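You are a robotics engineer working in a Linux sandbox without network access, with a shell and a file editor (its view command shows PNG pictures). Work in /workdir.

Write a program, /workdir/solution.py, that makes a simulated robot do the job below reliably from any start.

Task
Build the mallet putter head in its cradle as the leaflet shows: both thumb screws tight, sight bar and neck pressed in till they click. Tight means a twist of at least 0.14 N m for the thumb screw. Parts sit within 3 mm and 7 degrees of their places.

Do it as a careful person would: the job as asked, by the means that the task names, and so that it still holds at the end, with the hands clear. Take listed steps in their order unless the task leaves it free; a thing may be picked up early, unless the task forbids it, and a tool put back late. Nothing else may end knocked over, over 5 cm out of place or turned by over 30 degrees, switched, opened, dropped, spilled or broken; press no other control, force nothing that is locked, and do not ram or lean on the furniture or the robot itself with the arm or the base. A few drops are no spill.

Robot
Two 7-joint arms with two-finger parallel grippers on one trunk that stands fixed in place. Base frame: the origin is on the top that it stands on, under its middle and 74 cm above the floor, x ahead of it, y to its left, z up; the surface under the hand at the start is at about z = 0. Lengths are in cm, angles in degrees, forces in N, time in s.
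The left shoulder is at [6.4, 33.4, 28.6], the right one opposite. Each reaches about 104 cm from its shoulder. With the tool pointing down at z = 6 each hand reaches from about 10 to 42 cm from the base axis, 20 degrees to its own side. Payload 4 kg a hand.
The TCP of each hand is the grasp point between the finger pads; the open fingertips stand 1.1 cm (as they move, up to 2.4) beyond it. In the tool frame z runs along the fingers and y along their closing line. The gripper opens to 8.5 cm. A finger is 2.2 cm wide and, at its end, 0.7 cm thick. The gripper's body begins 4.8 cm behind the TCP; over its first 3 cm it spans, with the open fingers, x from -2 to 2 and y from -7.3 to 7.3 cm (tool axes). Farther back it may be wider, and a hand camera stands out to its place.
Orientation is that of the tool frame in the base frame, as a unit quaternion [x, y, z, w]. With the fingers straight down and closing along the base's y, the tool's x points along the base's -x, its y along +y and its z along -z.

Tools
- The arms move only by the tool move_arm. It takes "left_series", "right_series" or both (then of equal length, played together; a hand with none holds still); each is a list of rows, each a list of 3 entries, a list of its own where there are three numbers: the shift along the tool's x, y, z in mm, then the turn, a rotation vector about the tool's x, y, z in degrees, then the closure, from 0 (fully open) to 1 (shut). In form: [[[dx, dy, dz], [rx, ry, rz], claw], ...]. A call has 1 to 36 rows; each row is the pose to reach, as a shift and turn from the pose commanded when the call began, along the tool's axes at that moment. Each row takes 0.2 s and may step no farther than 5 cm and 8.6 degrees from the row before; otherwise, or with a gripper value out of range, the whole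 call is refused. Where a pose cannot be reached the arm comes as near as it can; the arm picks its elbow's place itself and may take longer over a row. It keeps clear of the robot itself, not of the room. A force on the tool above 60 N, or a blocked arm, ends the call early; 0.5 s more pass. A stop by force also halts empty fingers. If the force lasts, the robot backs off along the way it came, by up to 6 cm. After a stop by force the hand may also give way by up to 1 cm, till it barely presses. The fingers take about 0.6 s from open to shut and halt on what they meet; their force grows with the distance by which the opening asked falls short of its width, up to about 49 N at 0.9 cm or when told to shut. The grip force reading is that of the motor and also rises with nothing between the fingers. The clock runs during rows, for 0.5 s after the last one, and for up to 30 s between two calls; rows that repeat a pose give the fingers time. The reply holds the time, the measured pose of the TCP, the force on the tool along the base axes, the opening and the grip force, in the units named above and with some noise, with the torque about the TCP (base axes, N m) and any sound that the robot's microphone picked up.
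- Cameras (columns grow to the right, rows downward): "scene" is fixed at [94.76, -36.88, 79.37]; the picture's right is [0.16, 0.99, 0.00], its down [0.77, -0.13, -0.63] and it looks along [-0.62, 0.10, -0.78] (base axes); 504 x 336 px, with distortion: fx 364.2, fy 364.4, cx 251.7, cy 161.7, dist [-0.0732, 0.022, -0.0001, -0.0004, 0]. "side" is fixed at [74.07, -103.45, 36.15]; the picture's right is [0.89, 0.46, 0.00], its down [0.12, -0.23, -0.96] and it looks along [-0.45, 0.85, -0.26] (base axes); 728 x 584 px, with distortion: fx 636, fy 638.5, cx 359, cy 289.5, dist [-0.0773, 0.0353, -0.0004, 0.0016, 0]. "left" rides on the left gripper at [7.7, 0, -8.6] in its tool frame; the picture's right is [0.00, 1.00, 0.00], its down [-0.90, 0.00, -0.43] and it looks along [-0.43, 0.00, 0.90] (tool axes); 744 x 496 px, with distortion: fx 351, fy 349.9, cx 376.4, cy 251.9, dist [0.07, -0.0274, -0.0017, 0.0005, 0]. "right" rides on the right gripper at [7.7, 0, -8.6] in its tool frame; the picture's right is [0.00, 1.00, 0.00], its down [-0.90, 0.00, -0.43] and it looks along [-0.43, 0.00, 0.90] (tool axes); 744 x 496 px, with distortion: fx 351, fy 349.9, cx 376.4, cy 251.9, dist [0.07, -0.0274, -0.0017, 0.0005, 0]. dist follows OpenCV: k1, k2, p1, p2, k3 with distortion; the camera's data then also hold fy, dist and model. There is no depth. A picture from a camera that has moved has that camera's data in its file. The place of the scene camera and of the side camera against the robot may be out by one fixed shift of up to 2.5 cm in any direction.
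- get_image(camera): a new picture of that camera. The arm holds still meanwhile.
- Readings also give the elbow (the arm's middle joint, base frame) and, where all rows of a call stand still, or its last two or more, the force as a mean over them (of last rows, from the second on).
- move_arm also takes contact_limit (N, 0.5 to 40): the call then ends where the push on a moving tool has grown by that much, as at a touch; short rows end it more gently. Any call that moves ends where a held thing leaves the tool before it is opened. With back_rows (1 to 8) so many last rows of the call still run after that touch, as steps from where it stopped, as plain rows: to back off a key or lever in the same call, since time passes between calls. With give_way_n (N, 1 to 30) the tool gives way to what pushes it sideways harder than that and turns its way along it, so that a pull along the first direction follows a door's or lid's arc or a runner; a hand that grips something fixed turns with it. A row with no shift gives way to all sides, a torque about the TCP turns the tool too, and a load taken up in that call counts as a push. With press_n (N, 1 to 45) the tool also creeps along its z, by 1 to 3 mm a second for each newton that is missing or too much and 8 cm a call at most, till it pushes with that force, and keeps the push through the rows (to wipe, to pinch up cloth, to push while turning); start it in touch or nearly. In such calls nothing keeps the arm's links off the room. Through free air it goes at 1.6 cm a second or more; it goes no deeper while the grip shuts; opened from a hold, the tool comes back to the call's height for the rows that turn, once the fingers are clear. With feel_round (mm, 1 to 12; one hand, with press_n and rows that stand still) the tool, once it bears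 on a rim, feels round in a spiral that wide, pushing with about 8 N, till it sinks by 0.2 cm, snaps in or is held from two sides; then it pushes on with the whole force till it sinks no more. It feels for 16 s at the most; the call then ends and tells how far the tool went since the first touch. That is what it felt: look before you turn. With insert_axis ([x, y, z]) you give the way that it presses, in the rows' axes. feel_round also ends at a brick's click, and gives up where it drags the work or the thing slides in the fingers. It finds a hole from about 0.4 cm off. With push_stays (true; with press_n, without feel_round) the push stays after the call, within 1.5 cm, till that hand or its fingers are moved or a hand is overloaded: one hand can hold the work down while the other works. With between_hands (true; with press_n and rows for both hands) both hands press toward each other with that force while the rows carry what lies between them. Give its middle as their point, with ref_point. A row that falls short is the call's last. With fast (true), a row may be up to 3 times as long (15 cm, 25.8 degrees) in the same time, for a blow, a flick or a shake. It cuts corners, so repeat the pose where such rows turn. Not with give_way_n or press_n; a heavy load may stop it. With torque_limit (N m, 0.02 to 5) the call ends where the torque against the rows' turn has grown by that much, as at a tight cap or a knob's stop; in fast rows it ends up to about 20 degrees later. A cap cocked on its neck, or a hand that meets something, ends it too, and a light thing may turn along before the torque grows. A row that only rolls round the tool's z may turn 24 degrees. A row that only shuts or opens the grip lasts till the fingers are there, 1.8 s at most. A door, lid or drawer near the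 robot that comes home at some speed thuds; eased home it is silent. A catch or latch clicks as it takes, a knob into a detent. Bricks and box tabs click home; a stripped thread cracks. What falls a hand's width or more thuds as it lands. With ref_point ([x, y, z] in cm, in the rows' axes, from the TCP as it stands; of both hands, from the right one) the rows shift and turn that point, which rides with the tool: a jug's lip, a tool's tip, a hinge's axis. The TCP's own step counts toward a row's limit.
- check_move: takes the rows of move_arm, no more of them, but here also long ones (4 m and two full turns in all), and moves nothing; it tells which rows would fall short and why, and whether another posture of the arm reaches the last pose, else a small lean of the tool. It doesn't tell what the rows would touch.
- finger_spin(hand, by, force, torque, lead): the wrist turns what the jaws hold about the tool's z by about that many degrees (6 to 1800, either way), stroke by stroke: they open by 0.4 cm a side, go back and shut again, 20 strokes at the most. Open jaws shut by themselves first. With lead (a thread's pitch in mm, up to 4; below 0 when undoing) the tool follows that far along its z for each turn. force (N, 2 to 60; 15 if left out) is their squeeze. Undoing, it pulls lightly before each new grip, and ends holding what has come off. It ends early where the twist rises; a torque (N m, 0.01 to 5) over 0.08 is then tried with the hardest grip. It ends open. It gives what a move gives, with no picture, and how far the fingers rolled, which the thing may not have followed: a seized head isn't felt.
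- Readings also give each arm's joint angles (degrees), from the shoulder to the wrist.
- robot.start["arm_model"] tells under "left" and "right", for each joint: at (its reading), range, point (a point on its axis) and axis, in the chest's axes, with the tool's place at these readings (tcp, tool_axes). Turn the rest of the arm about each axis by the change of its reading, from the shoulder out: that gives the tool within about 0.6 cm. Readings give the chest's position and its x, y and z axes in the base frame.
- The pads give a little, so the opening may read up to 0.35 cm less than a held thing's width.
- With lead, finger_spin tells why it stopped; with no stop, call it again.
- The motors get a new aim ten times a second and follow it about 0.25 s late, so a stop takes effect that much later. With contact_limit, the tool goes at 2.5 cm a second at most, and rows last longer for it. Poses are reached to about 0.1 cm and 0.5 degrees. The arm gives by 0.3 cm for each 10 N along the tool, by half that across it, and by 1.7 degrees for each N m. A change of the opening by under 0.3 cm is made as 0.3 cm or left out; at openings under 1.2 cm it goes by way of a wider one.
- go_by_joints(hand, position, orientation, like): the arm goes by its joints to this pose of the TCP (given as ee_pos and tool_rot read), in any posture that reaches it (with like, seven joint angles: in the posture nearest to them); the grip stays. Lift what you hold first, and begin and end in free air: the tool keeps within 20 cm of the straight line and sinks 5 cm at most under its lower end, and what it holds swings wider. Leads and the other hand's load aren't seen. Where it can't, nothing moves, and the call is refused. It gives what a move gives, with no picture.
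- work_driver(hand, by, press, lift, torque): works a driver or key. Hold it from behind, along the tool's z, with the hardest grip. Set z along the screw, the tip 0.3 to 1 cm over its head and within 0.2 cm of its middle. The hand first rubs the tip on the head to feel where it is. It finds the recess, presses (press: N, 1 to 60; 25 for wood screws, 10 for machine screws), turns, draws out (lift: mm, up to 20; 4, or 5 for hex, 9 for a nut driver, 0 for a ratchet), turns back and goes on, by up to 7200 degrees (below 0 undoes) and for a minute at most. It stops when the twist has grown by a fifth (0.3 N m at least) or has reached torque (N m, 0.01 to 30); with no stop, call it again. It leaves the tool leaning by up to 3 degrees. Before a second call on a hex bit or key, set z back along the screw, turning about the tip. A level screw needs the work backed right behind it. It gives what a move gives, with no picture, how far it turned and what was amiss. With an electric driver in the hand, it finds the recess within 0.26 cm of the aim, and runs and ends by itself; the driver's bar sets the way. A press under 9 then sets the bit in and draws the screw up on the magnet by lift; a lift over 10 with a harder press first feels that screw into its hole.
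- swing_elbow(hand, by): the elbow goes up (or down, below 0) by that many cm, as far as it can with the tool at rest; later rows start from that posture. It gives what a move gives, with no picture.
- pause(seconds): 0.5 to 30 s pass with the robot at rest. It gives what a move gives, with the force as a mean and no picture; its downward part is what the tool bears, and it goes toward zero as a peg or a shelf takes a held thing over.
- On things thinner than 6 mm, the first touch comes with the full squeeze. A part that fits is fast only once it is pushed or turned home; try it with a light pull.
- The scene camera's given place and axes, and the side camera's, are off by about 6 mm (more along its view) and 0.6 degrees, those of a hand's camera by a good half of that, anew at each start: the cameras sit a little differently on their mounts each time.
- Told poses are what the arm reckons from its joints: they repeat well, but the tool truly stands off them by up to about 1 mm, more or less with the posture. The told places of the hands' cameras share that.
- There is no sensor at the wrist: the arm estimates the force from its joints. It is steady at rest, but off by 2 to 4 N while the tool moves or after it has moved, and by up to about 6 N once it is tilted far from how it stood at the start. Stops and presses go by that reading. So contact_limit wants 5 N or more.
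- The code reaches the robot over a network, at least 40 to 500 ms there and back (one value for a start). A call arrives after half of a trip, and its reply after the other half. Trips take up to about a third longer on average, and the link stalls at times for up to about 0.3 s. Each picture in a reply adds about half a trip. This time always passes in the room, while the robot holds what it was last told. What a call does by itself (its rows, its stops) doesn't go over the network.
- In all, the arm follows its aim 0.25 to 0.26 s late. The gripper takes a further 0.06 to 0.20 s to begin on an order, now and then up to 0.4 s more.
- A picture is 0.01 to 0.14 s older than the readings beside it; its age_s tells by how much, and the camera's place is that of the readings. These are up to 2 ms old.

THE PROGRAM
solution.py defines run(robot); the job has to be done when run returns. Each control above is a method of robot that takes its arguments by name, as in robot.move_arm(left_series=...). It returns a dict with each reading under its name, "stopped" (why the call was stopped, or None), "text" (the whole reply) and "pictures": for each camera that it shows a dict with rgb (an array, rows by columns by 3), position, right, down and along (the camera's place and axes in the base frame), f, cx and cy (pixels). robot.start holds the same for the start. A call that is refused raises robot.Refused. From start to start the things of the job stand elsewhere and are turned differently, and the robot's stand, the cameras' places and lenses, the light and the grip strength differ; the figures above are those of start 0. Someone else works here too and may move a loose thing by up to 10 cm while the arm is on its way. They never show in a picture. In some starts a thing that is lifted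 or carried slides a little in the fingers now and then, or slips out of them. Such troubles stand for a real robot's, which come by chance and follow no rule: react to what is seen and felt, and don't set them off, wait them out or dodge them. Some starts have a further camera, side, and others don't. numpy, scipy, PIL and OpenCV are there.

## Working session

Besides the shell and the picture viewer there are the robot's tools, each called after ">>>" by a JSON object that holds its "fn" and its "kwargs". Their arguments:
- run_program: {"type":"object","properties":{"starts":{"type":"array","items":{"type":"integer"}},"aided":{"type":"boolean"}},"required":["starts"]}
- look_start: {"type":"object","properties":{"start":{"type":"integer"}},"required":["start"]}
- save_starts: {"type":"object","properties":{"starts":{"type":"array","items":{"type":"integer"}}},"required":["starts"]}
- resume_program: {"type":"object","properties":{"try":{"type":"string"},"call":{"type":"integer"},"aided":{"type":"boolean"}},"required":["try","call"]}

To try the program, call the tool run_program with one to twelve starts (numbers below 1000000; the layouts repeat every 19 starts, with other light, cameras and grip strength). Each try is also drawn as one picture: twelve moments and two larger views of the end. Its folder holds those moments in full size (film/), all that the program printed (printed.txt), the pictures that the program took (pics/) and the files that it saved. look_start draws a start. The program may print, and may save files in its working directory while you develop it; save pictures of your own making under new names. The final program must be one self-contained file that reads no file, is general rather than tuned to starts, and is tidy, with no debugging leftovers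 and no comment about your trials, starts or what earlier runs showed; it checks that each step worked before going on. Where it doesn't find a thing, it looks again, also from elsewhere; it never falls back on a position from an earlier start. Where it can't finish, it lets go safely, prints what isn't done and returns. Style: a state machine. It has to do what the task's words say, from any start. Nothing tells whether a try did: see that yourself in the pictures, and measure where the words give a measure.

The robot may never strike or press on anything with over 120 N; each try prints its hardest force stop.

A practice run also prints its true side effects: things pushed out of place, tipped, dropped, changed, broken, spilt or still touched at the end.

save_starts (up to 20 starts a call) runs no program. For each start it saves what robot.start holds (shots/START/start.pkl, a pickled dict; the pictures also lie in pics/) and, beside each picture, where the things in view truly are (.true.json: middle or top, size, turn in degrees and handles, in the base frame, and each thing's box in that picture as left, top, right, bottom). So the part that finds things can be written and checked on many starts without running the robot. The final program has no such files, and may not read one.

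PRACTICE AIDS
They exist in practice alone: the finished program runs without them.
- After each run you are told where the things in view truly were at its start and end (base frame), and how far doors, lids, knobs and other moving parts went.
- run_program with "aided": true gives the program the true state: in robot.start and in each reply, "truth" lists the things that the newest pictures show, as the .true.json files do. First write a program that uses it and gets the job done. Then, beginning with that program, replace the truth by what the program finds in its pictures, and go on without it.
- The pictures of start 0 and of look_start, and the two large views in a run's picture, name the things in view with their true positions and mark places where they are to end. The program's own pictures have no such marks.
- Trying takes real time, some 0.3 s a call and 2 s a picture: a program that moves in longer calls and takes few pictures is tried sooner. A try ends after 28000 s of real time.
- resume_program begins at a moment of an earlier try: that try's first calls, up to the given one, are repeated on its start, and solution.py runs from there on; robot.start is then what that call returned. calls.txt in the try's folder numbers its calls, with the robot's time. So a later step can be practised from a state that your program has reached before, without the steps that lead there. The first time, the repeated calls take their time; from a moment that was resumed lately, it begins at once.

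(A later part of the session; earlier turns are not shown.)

```bash
cd /workdir && cat src/40_find.py
```

```text
# ------------------------------------------------------------------------------------------------
# The scene: what stands where
# ------------------------------------------------------------------------------------------------

WORK_DEPTH = 38.0
CELL = 0.35
TABLE = np.stack(np.meshgrid(np.arange(-12, 82, CELL), np.arange(-72, 62, CELL)), -1)
BERTHS = {INSERT: [shift(*BLOCK_SLOT, 0.2)],
          NECK: [flat(*BLOCK_SOCKET, 0.2, yaw) for yaw in (0, 90, 180, 270)],
          SCREW: [shift(*place, 0.3) for place in BLOCK_HOLES]}


def lifted(points, heights):
    return np.concatenate([points, np.broadcast_to(heights, points.shape[:-1])[..., None]], -1)


def sharpest(views, point, count):
    """The views that show a point largest."""
    views = [view for view in views if view.shows(view.project(point))]
    return sorted(views, key=lambda view: np.linalg.norm(view.eye - point))[:count]


def blobs(image, size):
    return cv2.GaussianBlur(image, (0, 0), size) - cv2.GaussianBlur(image, (0, 0), 2 * size)


class Scene:
    """The things on the table, as far as they are known."""

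    def __init__(self):
        self.things = []
        self.table = np.zeros(TABLE.shape[:2], bool)

    def all(self, kind):
        return [thing for thing in self.things if thing.kind is kind]

    def first(self, kind):
        return next(iter(self.all(kind)), None)

    def missing(self):
        return [kind for kind, count in STOCK.items() if len(self.all(kind)) < count]

    def around(self, thing, reach):
        return [other for other in self.things if other is not thing and other.kind is not LEAFLET
                and np.linalg.norm(other.centre - thing.centre)
                < other.kind.solid.radius + thing.kind.solid.radius + reach]

    def depth(self, points):
        """How far points are behind the cradle, towards the wall."""
        cradle = self.first(CRADLE)
        return apply(inverse(cradle.pose), points)[..., 1] if cradle else np.zeros(points.shape[:-1])

    def height(self, places, kind):
        """How high the things that could carry one of this kind stand at the places (x, y)."""
        heights = np.zeros(places.shape[:-1])
        for thing in self.things:
            if thing.kind in CARRIERS[:CARRIERS.index(kind) if kind in CARRIERS else None] and not thing.held:
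                near = np.linalg.norm(places - thing.centre[:2], axis=-1) < thing.kind.solid.radius
                if near.any():
                    back = inverse(thing.pose)
                    starts = apply(back, lifted(places[near], 20.0))
                    drop = thing.kind.solid.hit(starts, np.tile(-back[:3, 2], (len(starts), 1)))
                    heights[near] = np.maximum(heights[near], 20 - drop)
        return heights

    def gap(self, balls, ignore=()):
        """For each set of balls (pose, ball, 4), the least gap to the table and what is on it.
        Gaps over 2 count as 2; tall things and the wall behind the leaflet get a margin."""
        centres, radii = balls[..., :3].reshape(-1, 3), balls[..., 3].reshape(-1)
        gaps = np.minimum(centres[:, 2] - radii, 2.0)
        solids = [(thing.kind.solid, thing.pose, 1.5 if thing.kind is LEAFLET else 0.0)
                  for thing in self.things if thing not in ignore]
        for solid, pose, margin in solids + [(POLE, np.eye(4), 0.7)]:
            corners = apply(pose, solid.corners)
            near = np.flatnonzero(centres[:, 2] - radii < corners[:, 2].max() + 2 + margin)
            for axis in (0, 1):
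                reach = radii[near] + 2 + margin
                near = near[(centres[near, axis] + reach > corners[:, axis].min())
                            & (centres[near, axis] - reach < corners[:, axis].max())]
            if len(near):
                distance = solid.distance(apply(inverse(pose), centres[near]))
                gaps[near] = np.minimum(gaps[near], distance - radii[near] - margin)
        gaps = np.minimum(gaps, WORK_DEPTH - self.depth(centres) - radii)
        return gaps.reshape(balls.shape[:2]).min(1)

    def mat(self, views):
        """Which cells of the table the views show as bare mat."""
        votes = sum(sample(np.where(view.coloured("mat"), 1, -1).astype(np.float32) * view.clear,
                           view.project(lifted(TABLE, 0.0))) for view in views)
        return votes > 0.5

    def widen_table(self, views):
        """The table is convex, and reaches as far as its mat has been seen."""
        cells = cv2.erode(self.mat(views).astype(np.uint8), np.ones((7, 7), np.uint8)) | self.table
        if cells.any():
            self.table = cv2.fillConvexPoly(cells, cv2.convexHull(cv2.findNonZero(cells)), 1) > 0

    def evidence(self, view, colour, but=None):
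        """For each pixel 1 if it has the colour, -1 if it has another, and 0 if that tells
        nothing.  What known things show of themselves never counts for the colour."""
        match, telling = view.coloured(colour), view.clear.copy()
        for thing in self.things:
            cover = view.silhouette(thing.kind.solid, thing.pose)
            if thing is but or not cover.any():
                continue
            own = cv2.dilate(cover, np.ones((5, 5), np.uint8)) > 0
            if thing.kind is CRADLE:
                top = view.silhouette(Solid(CRADLE.solid.add[:1]), thing.pose) > 0
                grey, light = view.coloured("steel"), view.colours[1]
                telling &= ~(own & grey & ~top)
                match &= ~(top & grey & (light < np.median(light[cover > 0]) + 0.45))
            elif thing.kind is BLOCK:
                match &= ~(own & view.coloured("wood"))
            elif thing.kind is LEAFLET:
                telling &= ~own
            else:
                telling &= ~(own & view.coloured(thing.kind.colour))
        return np.where(match, 1, -1).astype(np.float32) * telling


class Search:
    """Looks for things of one kind in some views; but: a known thing that is sought anew."""

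    def __init__(self, scene, kind, views, but=None):
        self.scene, self.kind, self.views, self.but = scene, kind, views, but
        self.evidence = {view: scene.evidence(view, kind.colour, but) for view in views}

    def places(self):
        """Where there is about the right amount of the kind's colour, likeliest first."""
        kind = self.kind
        points = lifted(TABLE, self.scene.height(TABLE, kind) + kind.size[2].clip(0, 2) * 0.6)
        total, weights = np.zeros(TABLE.shape[:2]), np.full(TABLE.shape[:2], 1e-9)
        for view, evidence in self.evidence.items():
            values = sample(evidence, view.project(points))
            weight = np.abs(values) * (40 / np.linalg.norm(points - view.eye, axis=-1)) ** 4
            total, weights = total + weight * (values > 0), weights + weight
        size = max(0.4 * kind.solid.radius, 0.7) / CELL
        footprint = np.zeros((101, 101), np.float32)
        for prism in kind.solid.add:
            outline = apply(kind.rests[0], prism.corners)[:, :2] / CELL + 50
            cv2.fillConvexPoly(footprint, cv2.convexHull(np.rint(outline).astype(np.int32)), 1)
        response = blobs((total / weights).astype(np.float32), size) / blobs(footprint, size).max()
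        peaks = response >= cv2.dilate(response, np.ones((2 * int(size) + 1,) * 2, np.uint8))
        peaks &= (response > 0.25) & (weights > 0.1) & self.scene.table & (self.scene.depth(points) < 28)
        return TABLE[peaks][np.argsort(np.abs(np.log(response[peaks])))]

    def outlines(self, place, count):
        """The resting poses near a place whose outlines match the colour best."""
        kind, cell = self.kind, self.kind.solid.radius / 13
        offsets = cell * np.stack(np.meshgrid(*[np.arange(-31, 32)] * 2), -1)
        levels = np.unique(self.scene.height(place + offsets[22:41:9, 22:41:9], kind).round(1))
        views, matches = sharpest(self.views, np.r_[place, 1.0], 2), []
        for level, rest in itertools.product(levels[:3] if views else (), kind.rests):
            height = level + apply(rest, kind.solid.centre)[2]
            patches = [sample(self.evidence[view], view.project(lifted(place + offsets, height)))
                       for view in views]
            for yaw in kind.yaws(rest, 12):
                pose, total = flat(*place, level, yaw) @ rest, 0
                for view, patch in zip(views, patches):
                    inside = np.zeros((45, 45), np.uint8)
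                    for prism in kind.solid.add:
                        rays = apply(pose, prism.corners) - view.eye
                        shadow = view.eye + rays * (height - view.eye[2]) / rays[:, 2:]
                        outline = np.rint(16 * ((shadow[:, :2] - place) / cell + 22)).astype(np.int32)
                        cv2.fillConvexPoly(inside, cv2.convexHull(outline), 1, shift=4)
                    ring = cv2.dilate(inside, np.ones((5, 5), np.uint8)) - inside
                    template = (inside / inside.sum() - ring / ring.sum()).astype(np.float32)
                    total = total + cv2.matchTemplate(patch, template, cv2.TM_CCORR) / len(views) / 2
                _, score, _, best = cv2.minMaxLoc(total)
                matches.append((score, shift(*cell * (np.array(best) - 9)) @ pose))
        matches.sort(key=lambda match: -match[0])
        chosen = []
        for score, pose in matches:
            if score > max(0.3, matches[0][0] - 0.15) and len(chosen) < count:
                if all(kind.mismatch(pose, other)[1] > 25 or abs(pose[2, 3] - other[2, 3]) > 0.5
                       for other in chosen):
                    chosen.append(pose)
        return chosen

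    def leaning(self, pose):
        """The pose, lowered on to whatever is under it so that its middle comes lowest."""
        centre = apply(pose, self.kind.solid.centre)
        points = apply(pose, self.kind.balls[:, :3]) - centre
        ground = self.scene.height(centre[:2] + 0.9 * points[:, :2], self.kind)
        height, slope_x, slope_y = linprog(
            [1, 0, 0], -np.c_[np.ones(len(points)), points[:, :2]], points[:, 2] - ground,
            bounds=[(0, None), (-0.7, 0.7), (-0.7, 0.7)]).x
        lean = swung(shift(*centre[:2], height), 2, (-slope_x, -slope_y, 1))
        return lean @ shift(*-centre) @ pose

    def agreement(self, pose, views, others):
        """How well the colour fills the outline of the thing at this pose, and ends there."""
        inner, outer = [], []
        for view in views:
            pixels = view.project(apply(pose, self.kind.solid.corners))
            low, high = pixels.min(0), pixels.max(0)
            step = max((high - low).max() / 40, 1.0)
            grid = np.stack(np.meshgrid(*[np.arange(a - 4 * step, b + 4 * step, step)
                                          for a, b in zip(low, high)]), -1)
            rays = view.rays(grid)
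            depths = [thing.kind.solid.hit(apply(inverse(thing.pose), view.eye[None]),
                                           rays @ thing.pose[:3, :3]).reshape(grid.shape[:2])
                      for thing in [Thing(self.kind, pose)] + others]
            inside = np.isfinite(depths[0]) & (depths[0] <= np.min(depths, axis=0) + 0.1)
            near = cv2.dilate(inside.astype(np.uint8), np.ones((7, 7), np.uint8)) > 0
            values = sample(self.evidence[view], grid)
            inner.append(values[inside])
            outer.append(values[near & np.isinf(depths[0])])
        inner, outer = np.concatenate(inner), np.concatenate(outer)
        return (inner.sum() / (0.7 * np.abs(inner).sum() + 0.3 * len(inner) + 1)
                - outer.sum() / (0.7 * np.abs(outer).sum() + 0.3 * len(outer) + 1)) / 2

    def measure(self, pose, spread, error):
        """The thing near a pose that may be off by so many cm, fitted to the edges and rated."""
        thing = Thing(self.kind, pose)
        thing.spread = spread
        views = sharpest(self.views, thing.centre, 3)
        if views:
            others = [other for other in self.scene.around(thing, 0.5) if other is not self.but]
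            thing.scale = views[0].scale(thing.centre)
            thing.edges = fit_edges([thing], views, spread, reaches_for(error, thing.scale), others)
            thing.colour = self.agreement(thing.pose, views, others)
        return thing

    def examine(self, place):
        """The best reading of what lies at a place."""
        kind, error = self.kind, 0.25 + 0.09 * self.kind.solid.radius
        found = [self.measure(pose, FIRM, error) for pose in self.outlines(place, 5)]
        found.sort(key=lambda thing: -thing.merit)
        if not found:
            return Thing(kind, shift(*place))
        best = found[0]
        if kind.pinches:
            starts = [pose for pose in (self.leaning(thing.pose) for thing in found[:2])
                      if all(kind.mismatch(pose, thing.pose)[1] > 6 for thing in found[:2])]
            for pose in starts + [best.pose] * (kind in (CROWN, BAR)):
                thing = self.measure(pose, LOOSE, error)
                if thing.score > best.score + (0.0 if kind is CROWN else 0.04):
                    best = thing
        return best

    def candidates(self, wanted):
        """Readings of the likely places, till enough of them are beyond doubt."""
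        block, found = self.scene.first(BLOCK), []
        if block:
            found = [self.measure(block.pose @ berth, FIRM, 0.3) for berth in BERTHS.get(self.kind, ())]
        for place in self.places()[:wanted + 8]:
            sure = [thing for thing in found if thing.score > SURE]
            if len(sure) >= wanted:
                break
            if not any(np.linalg.norm(thing.centre[:2] - place) < self.kind.solid.radius for thing in sure):
                found.append(self.examine(place))
        return [thing for thing in found if thing.score > LIKELY]


def find_things(scene, views):
    """Adds to the scene the missing things that the views show; large ones first."""
    scene.widen_table(views)
    groups = [[kind] for kind in CARRIERS] + [[kind for kind in STOCK if kind not in CARRIERS]]
    for kinds in groups:
        found = [thing for kind in kinds if kind in scene.missing()
                 for thing in Search(scene, kind, views).candidates(STOCK[kind] - len(scene.all(kind)))]
        added = []
        for thing in sorted(found, key=lambda thing: -thing.score - 0.01 * thing.kind.solid.radius):
            if thing.kind in scene.missing() and not any(thing.overlaps(other) for other in added):
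                added.append(thing)
                scene.things.append(thing)
        if kinds == [CRADLE]:
            if CRADLE in scene.missing():
                return
            if not scene.first(LEAFLET):
                scene.things.append(find_leaflet(scene, views))


def review_things(scene, view, point):
    """Measures anew the loose things round a point, and forgets those that are not there."""
    for thing in sorted(scene.things, key=lambda thing: -thing.kind.solid.radius):
        shown = view.shows(view.project(apply(thing.pose, thing.kind.balls[:, :3]))).mean()
        if (thing.seated or thing.held or thing.kind is LEAFLET or shown < 0.6
                or np.linalg.norm(thing.centre - point) > 15 + thing.kind.solid.radius):
            continue
        search = Search(scene, thing.kind, [view], thing)
        fresh = search.measure(thing.pose, thing.spread, 0.4)
        if fresh.score < SURE or fresh.scale > 1.25 * thing.scale:
            fresh = max(fresh, search.examine(thing.centre[:2]), key=lambda reading: reading.merit)
        if fresh.score < LIKELY:
            scene.things.remove(thing)
        elif fresh.scale > 0.8 * thing.scale or np.linalg.norm(fresh.centre - thing.centre) > 0.5:
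            thing.adopt(fresh)


def find_leaflet(scene, views):
    """The leaflet stands behind the cradle: print within the rim of its front, and none without."""
    front = shift(y=-9.65) @ turn(x=-27.6)
    along, up = np.linspace(-20, 20, 15), np.linspace(1, 22, 6)
    inside = apply(front, [(x, 0, 0.8) for x in along] + [(x, 0, z) for x in (-20.2, 20.2) for z in up])
    outside = np.vstack([[(x, -10.8, 0) for x in along],
                         apply(front, [(x, 0, z) for x in (-22, 22) for z in up])])
    points, signs = np.vstack([inside, outside]), np.repeat([1, -1], len(inside))
    maps = [(view, scene.evidence(view, "print")) for view in views]
    cradle = scene.first(CRADLE).pose

    def rate(guesses):
        world = carried([cradle @ flat(x, y, 0, yaw) for x, y, yaw in guesses], np.c_[points, signs])
        return sum(sample(evidence, view.project(world[..., :3])) @ signs for view, evidence in maps)

    x, y, yaw = climb(rate, (-30, 15, -30), (30, 40, 30), (3, 0.8, 2))
    return Thing(LEAFLET, cradle @ flat(x, y, 0, yaw))
```

```bash
cd /workdir && cat src/50_arm.py src/55_scene.py
```

```text
# ------------------------------------------------------------------------------------------------
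# Arms
# ------------------------------------------------------------------------------------------------

ROW_SHIFT, ROW_TURN = 4.2, 7.6


def line(start, goal, step=ROW_SHIFT):
    """Poses from start (left out) straight to goal, a row apart."""
    distance, angle = difference(start, goal)
    count = int(max(distance / step, angle / ROW_TURN)) + 1
    return [between(start, goal, k / count) for k in range(1, count + 1)]


def raised(pose, by):
    return shift(z=by) @ pose


class Chain:
    """The kinematics of an arm."""

    def __init__(self, start, side):
        model = start["arm_model"][side]
        chest = pose_of(np.array(start["chest axes"], float).T, start["chest position"])
        self.at, self.range = np.array(model["at"], float), np.array(model["range"], float)
        self.tool = chest @ pose_of(Rotation.from_matrix(np.array(model["tool_axes"]).T).as_matrix(),
                                    model["tcp"])
        points, axes = apply(chest, model["point"]), unit(np.array(model["axis"]) @ chest[:3, :3].T)
        self.base = np.array([points[0, 0], points[0, 1], 0.0])
        self.shoulder = np.array([points[0, 0], points[0, 1], points[1, 2]])
        self.lines = np.stack([np.c_[points, np.ones(7)], np.c_[axes, np.zeros(7)]], -1)
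        self.twists = np.zeros((7, 4, 4))
        self.twists[:, :3, :3] = cross(np.eye(3)[None], axes[:, None])
        self.twists[:, :3, 3] = cross(points, axes)
        self.squares = self.twists @ self.twists

    def forward(self, joints):
        """The pose of the tool, and a point and the axis of each joint."""
        angles = np.radians(joints - self.at)[:, None, None]
        frames = np.eye(4) + np.sin(angles) * self.twists + (1 - np.cos(angles)) * self.squares
        for k in range(1, 7):
            frames[k] = frames[k - 1] @ frames[k]
        lines = frames @ self.lines
        return frames[6] @ self.tool, lines[:, :3, 0], lines[:, :3, 1]

    def follow(self, joints, poses):
        """The joint angles along the poses, each reached by the least motion, as the arm does it.
        None if a pose is out of reach or a joint comes near its limit."""
        margin = np.array([5, 5, 5, 2.5, 6, 4, 6])
        low = np.minimum(self.range[:, 0] + margin, joints - 0.3)
        high = np.maximum(self.range[:, 1] - margin, joints + 0.3)
        track = []
        tool, points, axes = self.forward(joints)
        for pose in poses:
            for _ in range(12):
                error = np.concatenate([
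                    pose[:3, 3] - tool[:3, 3],
                    30 * np.radians(rotation_vector(pose[:3, :3] @ tool[:3, :3].T))])
                if error @ error < 0.02:
                    break
                slopes = np.concatenate([cross(axes, tool[:3, 3] - points), 30 * axes], 1)
                step = np.degrees(slopes @ np.linalg.solve(slopes.T @ slopes + np.eye(6), error))
                joints = joints + step * min(1, 10 / np.abs(step).max())
                tool, points, axes = self.forward(joints)
            else:
                return None
            if (joints < low).any() or (joints > high).any():
                return None
            track.append(joints)
        return track

    def link_balls(self, joints):
        """Balls that cover the base and the upper arm (the first 13), and the forearm."""
        points = self.forward(joints)[1]
        stations = ((self.base, self.shoulder, (4.9, 4.9, 4.9, 5.0, 5.6, 6.6)),
                    (self.shoulder, points[3], (7.2, 6.6, 5.6, 5.2, 5.2, 5.8, 6.6)),
                    (points[3], points[5], (6.6, 5.6, 5.0, 4.6, 4.8, 5.2)))
        return np.vstack([np.c_[np.linspace(a, b, len(radii)), radii] for a, b, radii in stations])

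    def to_polar(self, tool):
        """Radius and azimuth of the wrist, height of the TCP, the tool's lean (two) and roll."""
        x, y, _ = apply(tool, (0, 0, -WRIST)) - self.base
        azimuth = np.degrees(np.arctan2(y, x))
        local = turn(z=-azimuth) @ tool
        plumb = swung(local, 2, -UP)
        lean = rotation_vector(local[:3, :3] @ plumb[:3, :3].T)
        return np.array([np.hypot(x, y), azimuth, tool[2, 3], lean[0], lean[1], yaw_of(plumb)])

    def from_polar(self, polar):
        radius, azimuth, height, lean_x, lean_y, roll = polar
        tool = (shift(*self.base) @ turn(z=azimuth) @ shift(radius) @ turn(lean_x, lean_y)
                @ turn(z=roll) @ turn(x=180) @ shift(z=WRIST))
        tool[2, 3] = height
        return tool

    def sweep(self, start, goal, winding=0, bow=0.0):
        """Poses from start to goal round the arm's base, bowed in or out on the way."""
        start = self.to_polar(start)
        change = self.to_polar(goal) - start + (0, 0, 0, 0, 0, winding)

        def at(share):
            bowed = bow * np.sin(np.pi * share)
            return self.from_polar(start + share * change + (bowed, 0, 0, 0, 0, 0))

        marks = [at(k / 8) for k in range(9)]
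        rates = np.array([difference(a, b) for a, b in zip(marks, marks[1:])])
        count = int(8 * (rates / (ROW_SHIFT, ROW_TURN)).max()) + 1
        return [at(k / count) for k in range(1, count)] + [goal]

    def strain(self, tools):
        """How awkward tool poses are with the elbow up; inf where they are out of reach."""
        offset = tools[:, :3, 3] - WRIST * tools[:, :3, 2] - self.shoulder
        span = np.linalg.norm(offset, axis=1)
        along = offset / span[:, None]
        above = unit(UP - along * along[:, 2:])
        cosine = np.clip((31.4 ** 2 + span ** 2 - 42.1 ** 2) / (2 * 31.4 * span), -1, 1)[:, None]
        forearm = cosine * along - np.sqrt(1 - cosine ** 2) * above
        bend = np.degrees(np.arccos(np.clip((forearm * tools[:, :3, 2]).sum(1), -1, 1)))
        inwards = -(unit(offset[:, :2]) * unit(tools[:, :2, 0])).sum(1)
        strain = (np.clip(31 - span, 0, None) / 4 + np.clip(span - 65, 0, None) / 5
                  + np.clip(bend - 95, 0, None) / 10 + 3 * np.clip(inwards - 0.6, 0, None))
        return np.where((span > 25.3) & (span < 72.3) & (bend < 113), strain, np.inf)


class Arm:
    """An arm with its hand and camera.  Both arms share the newest readings."""

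    def __init__(self, robot, side, readings):
        self.robot, self.side, self.readings = robot, side, readings
        self.chain, self.lens = Chain(robot.start, side), Lens()
        self.asked = FULL_OPENING
        self.parked, self.parking, self.parked_balls = False, None, None
        self.open_views = []

    def read(self, name):
        return np.array(self.readings[self.side + "_" + name], float)

    @property
    def tool(self):
        return pose_of(Rotation.from_quat(self.read("tool_rot")).as_matrix(), self.read("ee_pos"))

    @property
    def joints(self):
        return self.read("joint angles")

    @property
    def opening(self):
        return float(np.clip(self.read("opening"), 0, FULL_OPENING))

    def balls(self, joints=None):
        """Balls that cover the arm and its hand, as it stands or at other joint angles."""
        joints = self.joints if joints is None else joints
        hand = carried(self.chain.forward(joints)[0], hand_balls(FULL_OPENING))[0]
        return np.vstack([self.chain.link_balls(joints), hand[hand[:, 3] > 0]])

    def call(self, control, **arguments):
        reply = getattr(self.robot, control)(**arguments)
        self.readings.update(reply)
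        return reply

    def rows(self, poses):
        back, claw = inverse(self.tool), float(1 - self.asked / FULL_OPENING)
        return [[(10 * step[:3, 3]).tolist(), rotation_vector(step[:3, :3]).tolist(), claw]
                for step in (back @ pose for pose in poses)]

    def move(self, poses, **options):
        """Runs through the poses; gives why the arm stopped early, or None."""
        poses = list(poses)
        while poses:
            start = self.tool
            poses[:1] = line(start, poses[0], 4.9)
            count = next((k for k, pose in enumerate(poses)
                          if k == 36 or difference(start, pose)[1] > 125), len(poses))
            series = {self.side + "_series": self.rows(poses[:count])}
            stopped = self.call("move_arm", **series, **options)["stopped"]
            if stopped:
                return stopped
            poses = poses[count:]
        return None

    def settle(self, pose, tolerance=0.02):
        """Takes out what is left between the measured pose and the wanted one."""
        for _ in range(3):
            distance, angle = difference(self.tool, pose)
            if distance < tolerance and angle < 10 * tolerance:
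                break
            self.move([pose])

    def set_opening(self, opening):
        self.asked = float(np.clip(opening, 0, FULL_OPENING))
        self.move([self.tool])

    def raise_elbow(self):
        """Swings the elbow back over the line from the shoulder to the wrist, if it has strayed."""
        points = self.chain.forward(self.joints)[1] - self.chain.shoulder
        if abs(points[3] @ unit(cross(UP, points[5]))) > 9:
            self.call("swing_elbow", hand=self.side, by=30)

    def can_reach(self, poses):
        """Asks the robot, which also knows how near it may come to itself."""
        reply = self.robot.check_move(**{self.side + "_series": self.rows(poses)})
        return "fall short" not in reply["text"]

    def view(self, picture, other):
        blinds = np.vstack([self.chain.link_balls(self.joints)[:13], other.balls()])
        return View(picture, self.lens, self.tool, self.opening, blinds)

    def look(self, other):
        return self.view(self.robot.get_image(camera=self.side)["pictures"][self.side], other)


# ------------------------------------------------------------------------------------------------
# Keeping clear of things
# ------------------------------------------------------------------------------------------------

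def ball_gap(balls, others):
    """The least gap between balls (pose, ball, 4) and others (the same, or one set for all)."""
    others = others.reshape((-1,) + others.shape[-2:])
    squares = ((balls[..., :3] ** 2).sum(-1)[:, :, None] + (others[..., :3] ** 2).sum(-1)[:, None]
               - 2 * balls[..., :3] @ others[..., :3].transpose(0, 2, 1))
    gaps = np.sqrt(np.maximum(squares, 0)) - balls[:, :, None, 3] - others[:, None, :, 3]
    return gaps.min((1, 2))


class Router:
    """Finds ways for an arm while the other one stands still."""

    def __init__(self, scene, arm, other_balls):
        self.scene, self.chain, self.other_balls = scene, arm.chain, other_balls

    def gaps(self, track, poses, balls, ignore):
        """At each pose, the gap round the hand (given as balls) and the gap round the arm."""
        hand = carried(poses, balls)
        links = np.array([self.chain.link_balls(joints) for joints in track])
        arm = np.min([self.scene.gap(links[:, 7:], ignore),
                      ball_gap(np.concatenate([hand, links[:, 6:]], 1), self.other_balls) - 0.5,
                      ball_gap(hand, links[:, :13])], axis=0)
        return self.scene.gap(hand, ignore), arm

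    def straight(self, joints, poses, ignore=()):
        """The joint angles at the end of a short way close to the work, or None."""
        track = self.chain.follow(joints, poses)
        if track is None or self.gaps(track, poses, HAND_BALLS, ignore)[1].min() < 0:
            return None
        return track[-1]

    def route(self, joints, start, goal, balls, ignore=(), floor=0.0):
        """A way through free air and the joint angles at its end, or None.  The balls cover the
        hand and its load; between the ends they keep above the floor."""
        lows = [(lambda at: (at[0, :, 2] - at[0, :, 3]).min())(carried(pose, balls))
                for pose in (start, goal)]
        roll = self.chain.to_polar(goal)[5] - self.chain.to_polar(start)[5]
        windings = [0] if abs(roll) < 100 else [0, -360 * np.sign(roll)]
        shapes = ((0, 0), (5, 0), (0, -10), (11, 0), (5, 8), (11, -14), (31, 0), (31, -15))
        for (height, bow), winding in itertools.product(shapes, windings):
            top, end = (raised(pose, max(max(height, floor) - low, 0))
                        for pose, low in zip((start, goal), lows))
            poses = line(start, top) + self.chain.sweep(top, end, winding, bow) + line(end, goal)
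            poses = [b for a, b in zip([start] + poses, poses) if not np.allclose(a, b)] or [goal]
            hand = self.scene.gap(carried([start] + poses, balls), ignore)
            if hand[1:].min() < min(1.0, hand[0] - 0.1, max(hand[-1] - 0.1, 0.2)):
                continue
            track = self.chain.follow(joints, poses)
            if track is not None:
                arm = self.gaps([joints] + track, [start] + poses, balls, ignore)[1]
                if arm[1:].min() >= min(0.0, arm[0] - 0.1) and arm[-1] >= 0:
                    return poses, track[-1]
        return None
```

```bash
cd /workdir && cat src/60_plan.py
```

```text
# ------------------------------------------------------------------------------------------------
# Planning grips and transfers
# ------------------------------------------------------------------------------------------------

FINGER_MARGIN = 0.12
LEAST_SLACK = 0.8
STEEPEST = 67.0
TRAVEL_HEIGHT = 5.0


class Grip:
    """The pose of the tool in the frame of a part that it holds."""

    def __init__(self, pose, width, cost):
        self.pose, self.width, self.cost = pose, width, cost


@functools.lru_cache(maxsize=None)
def grips_of(kind):
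    """For each pinch and slant, the grips that hold best and keep the fingers off the floor,
    as the part lies in any one way or in any two."""
    floors = [rest[2] for rest in kind.rests] + [np.array([0, 0, 1, -kind.sink])]
    sides, depths = np.array(list(itertools.product(np.linspace(-0.9, 0.9, 13),
                                                    np.linspace(-0.2, 1.3, 31)))).T
    grips = []
    for pinch, slant in itertools.product(kind.pinches, range(-180, 180, 15)):
        aim = pinch.frame @ DOWN @ turn(y=slant)
        facing = [floor for floor in floors if abs(floor[:3] @ aim[:3, 1]) < 0.1
                  and angle_between(floor[:3], -aim[:3, 2]) < STEEPEST]
        if not facing:
            continue
        patch = apply(inverse(aim) @ pinch.frame, np.array(list(itertools.product(
            np.linspace(-1, 1, 9), [0], np.linspace(-1, 1, 15)))) * (pinch.patch[0], 0, pinch.patch[1]))
        covered = ((np.abs(patch[:, 0] - sides[:, None]) < 1.05) & (patch[:, 2] < depths[:, None])).mean(1)
        costs = pinch.cost + 1.5 * (1 - covered) + 0.15 * np.abs(sides) + 0.1 * depths
        tools = np.array([aim @ shift(side, 0, depth - tip_reach(pinch.width))
                          for side, depth in zip(sides, depths)])
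        shut, ajar = (carried(tools, hand_balls(pinch.width + slack)) for slack in (0.12, LEAST_SLACK))
        usable = covered > 0.25
        for balls, margin in ((shut, 0.02), (ajar, 0.1)):
            gaps = kind.solid.distance(balls[usable, :, :3]) - balls[usable, :, 3]
            usable[usable] = gaps.min(1) > margin
        above = [(shut[..., :3] @ floor[:3] + floor[3] - shut[..., 3]).min(1) > FINGER_MARGIN
                 for floor in facing]
        best = {np.argmin(np.where(usable & first & second, costs, np.inf))
                for first, second in itertools.combinations_with_replacement(above, 2)
                if (usable & first & second).any()}
        grips += [Grip(tools[k] @ turn(z=flip), pinch.width, costs[k]) for k in best for flip in (0, 180)]
    return grips


def unlikeness(these, those):
    """For each pair of poses, from 0 where they are turned alike to 4 where half a turn apart."""
    return 3 - np.einsum("aij,bij->ab", these[:, :3, :3], those[:, :3, :3])


def hover_of(tool):
    return raised(tool @ shift(z=-3), 3)


class Transfer:
    """One carrying of a thing by an arm.  The goal is the thing's pose at its end; rim: the height
    of the surface that it sinks into there, or that it is set on."""

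    def __init__(self, arm, thing, grip, pick, place, rim):
        self.arm, self.thing, self.grip, self.pick, self.place, self.rim = arm, thing, grip, pick, place, rim
        self.goal = place @ inverse(grip.pose)
        self.to_seat = False

    def balls(self, held=None):
        """What the hand and its load take up; held: the thing's pose in the tool frame."""
        held = inverse(self.grip.pose) if held is None else held
        return np.vstack([hand_balls(self.grip.width), carried(held, self.thing.kind.balls)[0]])

    def above_goal(self):
        bottom = apply(self.goal, self.thing.kind.solid.corners)[:, 2].min()
        return raised(self.place, self.rim - bottom + (3.0 if self.thing.kind in CARRIERS else 2.0))


class Planner:
    """Plans with the arm that is not at work taken as parked."""

    def __init__(self, scene, arms, ignore=()):
        self.scene, self.arms, self.ignore = scene, arms, list(ignore)

    def router(self, arm):
        return Router(self.scene, arm, next(other for other in self.arms if other is not arm).parked_balls)

    def holds(self, thing, pose):
        """The tool poses (spin, grip) that hold the thing at a pose, and their costs for each arm."""
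        kind, grips = thing.kind, grips_of(thing.kind)
        if kind.round and 20 < tilt_of(pose) < 160:
            pose = pose @ turn(z=np.degrees(np.arctan2(pose[2, 1], pose[2, 0])))
        tools = (pose @ kind.spins)[:, None] @ np.array([grip.pose for grip in grips])
        leans, slopes = lean_of(tools), np.abs(tools[..., 2, 1])
        costs = np.where((leans < STEEPEST) & (slopes < (0.2 if kind.round else 0.6)),
                         (leans / 45) ** 2 + leans / 60, np.inf)
        strains = [arm.chain.strain(tools.reshape(-1, 4, 4)).reshape(costs.shape) for arm in self.arms]
        costs[np.isinf(np.min(strains, axis=0))] = np.inf
        ignore = self.ignore + [thing]
        for width in {grip.width for grip in grips}:
            for slack, lift in ((0.0, 0.0), (LEAST_SLACK, 0.0), (1.5, 0.5)):
                chosen = np.isfinite(costs) & [grip.width == width for grip in grips]
                if chosen.any():
                    gaps = self.scene.gap(carried(shift(z=lift) @ tools[chosen], hand_balls(width + slack)), ignore)
                    costs[chosen] += 2 * np.clip(0.6 - gaps, 0, 1) if lift else np.where(gaps > 0.03, 0, np.inf)
        return tools, np.array([costs + strain for strain in strains])

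    def pairings(self, thing, source, target):
        """For each arm and grip, the cost of the best transfer between two sets of holds."""
        idle = np.array([0.4 * arm.parked for arm in self.arms])[:, None]
        return source[1].min(1) + target[1].min(1) + idle + [grip.cost for grip in grips_of(thing.kind)]

    def transfers(self, thing, source, target, rim):
        """Costs and transfers between two sets of holds, for a few of the best grips of each arm."""
        totals, found = self.pairings(thing, source, target), []
        for a, arm in enumerate(self.arms):
            for g in np.argsort(totals[a])[:8]:
                if np.isinf(totals[a, g]):
                    break
                picks, places = source[0][:, g], target[0][:, g]
                extra = [costs[a, :, g] - costs[a, :, g].min() for _, costs in (source, target)]
                extra = extra[0][:, None] + extra[1] + 0.1 * unlikeness(picks, places)
                for _ in range(3):
                    i, j = np.unravel_index(np.argmin(extra), extra.shape)
                    if np.isfinite(extra[i, j]):
                        found.append((totals[a, g] + extra[i, j],
                                      Transfer(arm, thing, grips_of(thing.kind)[g], picks[i], places[j], rim)))
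                        extra += 0.5 * (unlikeness(picks, picks[i:i + 1]) < 0.5)
                        extra += 0.5 * (unlikeness(places[j:j + 1], places) < 0.5)
                        extra[i, j] = np.inf
        return found

    def feasible(self, transfer):
        """Plays the transfer through with the arm's kinematics."""
        arm, router = transfer.arm, self.router(transfer.arm)
        ignore = self.ignore + [transfer.thing]
        ajar = hand_balls(transfer.grip.width + LEAST_SLACK)
        hover, above = hover_of(transfer.pick), transfer.above_goal()
        entry, leaving = line(hover, transfer.pick, 1.0), line(transfer.place, hover_of(transfer.place), 1.0)
        if self.scene.gap(carried(entry + leaving, ajar), ignore).min() < 0.03:
            return False
        way = router.route(arm.joints, arm.tool, hover, ajar, self.ignore, TRAVEL_HEIGHT)
        joints = way and router.straight(way[1], entry[1::2] + [raised(transfer.pick, 3)], ignore)
        if joints is None:
            return False
        way = router.route(joints, raised(transfer.pick, 3), above, transfer.balls(), ignore, TRAVEL_HEIGHT)
        return bool(way) and router.straight(way[1], [transfer.place] + leaving[1::2], ignore) is not None

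    def free_spots(self, thing):
        """Places on the bare mat with room for the thing and the hand, and their costs."""
        scene, radius = self.scene, np.hypot(*thing.kind.size[:2]) / 2
        bare = scene.table.astype(np.uint8)
        for solid, pose in [(POLE, np.eye(4))] + [(other.kind.solid, other.pose) for other in scene.things
                                                  if other is not thing]:
            for prism in solid.add[:2] if solid is POLE else solid.add:
                outline = (apply(pose, prism.corners)[:, :2] - TABLE[0, 0]) / CELL
                cv2.fillConvexPoly(bare, cv2.convexHull(np.rint(outline).astype(np.int32)), 0)
        room = CELL * cv2.distanceTransform(bare, cv2.DIST_L2, 5) - radius
        reach = np.array([np.linalg.norm(TABLE - arm.chain.base[:2], axis=-1) for arm in self.arms])
        costs = (0.4 * np.clip(5 - room, 0, None) + 0.01 * np.linalg.norm(TABLE - scene.first(CRADLE).centre[:2], axis=-1)
                 + 0.01 * np.linalg.norm(TABLE - thing.centre[:2], axis=-1) + 0.02 * np.abs(reach - 40).min(0))
        costs[(room < 1.5) | (reach.min(0) < 20) | (scene.depth(lifted(TABLE, 0.0)) > 14)] = np.inf
        spots = []
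        while len(spots) < 10 and np.isfinite(costs.min()):
            best = np.unravel_index(np.argmin(costs), costs.shape)
            spots.append((costs[best], TABLE[best]))
            costs[np.linalg.norm(TABLE - TABLE[best], axis=-1) < 7] = np.inf
        return spots

    def stagings(self, thing, source, seat):
        """Costs and transfers to a stand from which the seat is easier to reach."""
        kind = thing.kind
        stands = [(cost, flat(*spot, 0, yaw) @ rest, 0.0) for cost, spot in self.free_spots(thing)
                  for rest in kind.rests[:kind.stands] for yaw in kind.yaws(rest, 45)]
        block = self.scene.first(BLOCK)
        if kind is NECK and block and tilt_of(thing.pose) > 20:
            stands += [(1.0, block.pose @ berth, block.pose[2, 3] + 1.4) for berth in BERTHS[NECK]]
        final, rated = None if seat is None else self.holds(thing, seat), []
        for cost, pose, level in stands:
            stand = self.holds(thing, pose)
            onward = angle_between(pose[2, :3], kind.rests[0][2, :3]) / 15
            if final:
                onward = min(self.pairings(thing, stand, final).min(), 12 + onward)
            rated.append((cost + onward, stand, level))
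        rated.sort(key=lambda entry: entry[0] + self.pairings(thing, source, entry[1]).min())
        return [(cost + first, transfer) for cost, stand, level in rated[:6]
                for first, transfer in sorted(self.transfers(thing, source, stand, level), key=lambda e: e[0])[:8]]

    def first_feasible(self, options, banned):
        for cost, transfer in sorted(options, key=lambda option: option[0])[:60]:
            if not any(arm is transfer.arm and max(difference(tool, transfer.pick) / np.array((2, 20))) < 1
                       for arm, tool in banned) and self.feasible(transfer):
                transfer.cost = cost
                return transfer
        return None

    def plan(self, thing, seat, rim, banned=()):
        """The next transfer that brings the thing to its seat or nearer to that, or with no seat
        out of the way; or None."""
        source, options = self.holds(thing, thing.pose), []
        if seat is not None:
            options = [(cost + 1.5 * (lean_of(transfer.place) / 45) ** 2, transfer)
                       for cost, transfer in self.transfers(thing, source, self.holds(thing, seat), rim)]
            for _, transfer in options:
                transfer.to_seat = True
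        return (self.first_feasible([option for option in options if option[0] < 4], banned)
                or self.first_feasible([option for option in options if option[0] >= 4]
                                       + self.stagings(thing, source, seat), banned))

    def viewpoints(self, arm, point, distance, like):
        """Tool poses from which the arm's camera sees the point well, the handiest first."""
        aim = DOWN @ shift(*-apply(MOUNT, distance * unit((0, -0.06, 1))))
        leans = [(0, 0)] + list(itertools.product((18, 33), range(0, 360, 45)))
        tools = np.array([shift(*point) @ turn(z=way) @ turn(y=lean) @ turn(z=yaw - way) @ aim
                          for lean, way in leans for yaw in range(0, 360, 20)])
        costs = arm.chain.strain(tools) + lean_of(tools) / 12 + 0.15 * unlikeness(like[None], tools)[0]
        costs[self.scene.gap(carried(tools, hand_balls(FULL_OPENING))) < 1.5] = np.inf
        return [(costs[k], tools[k]) for k in np.argsort(costs)[:25] if np.isfinite(costs[k])]
```

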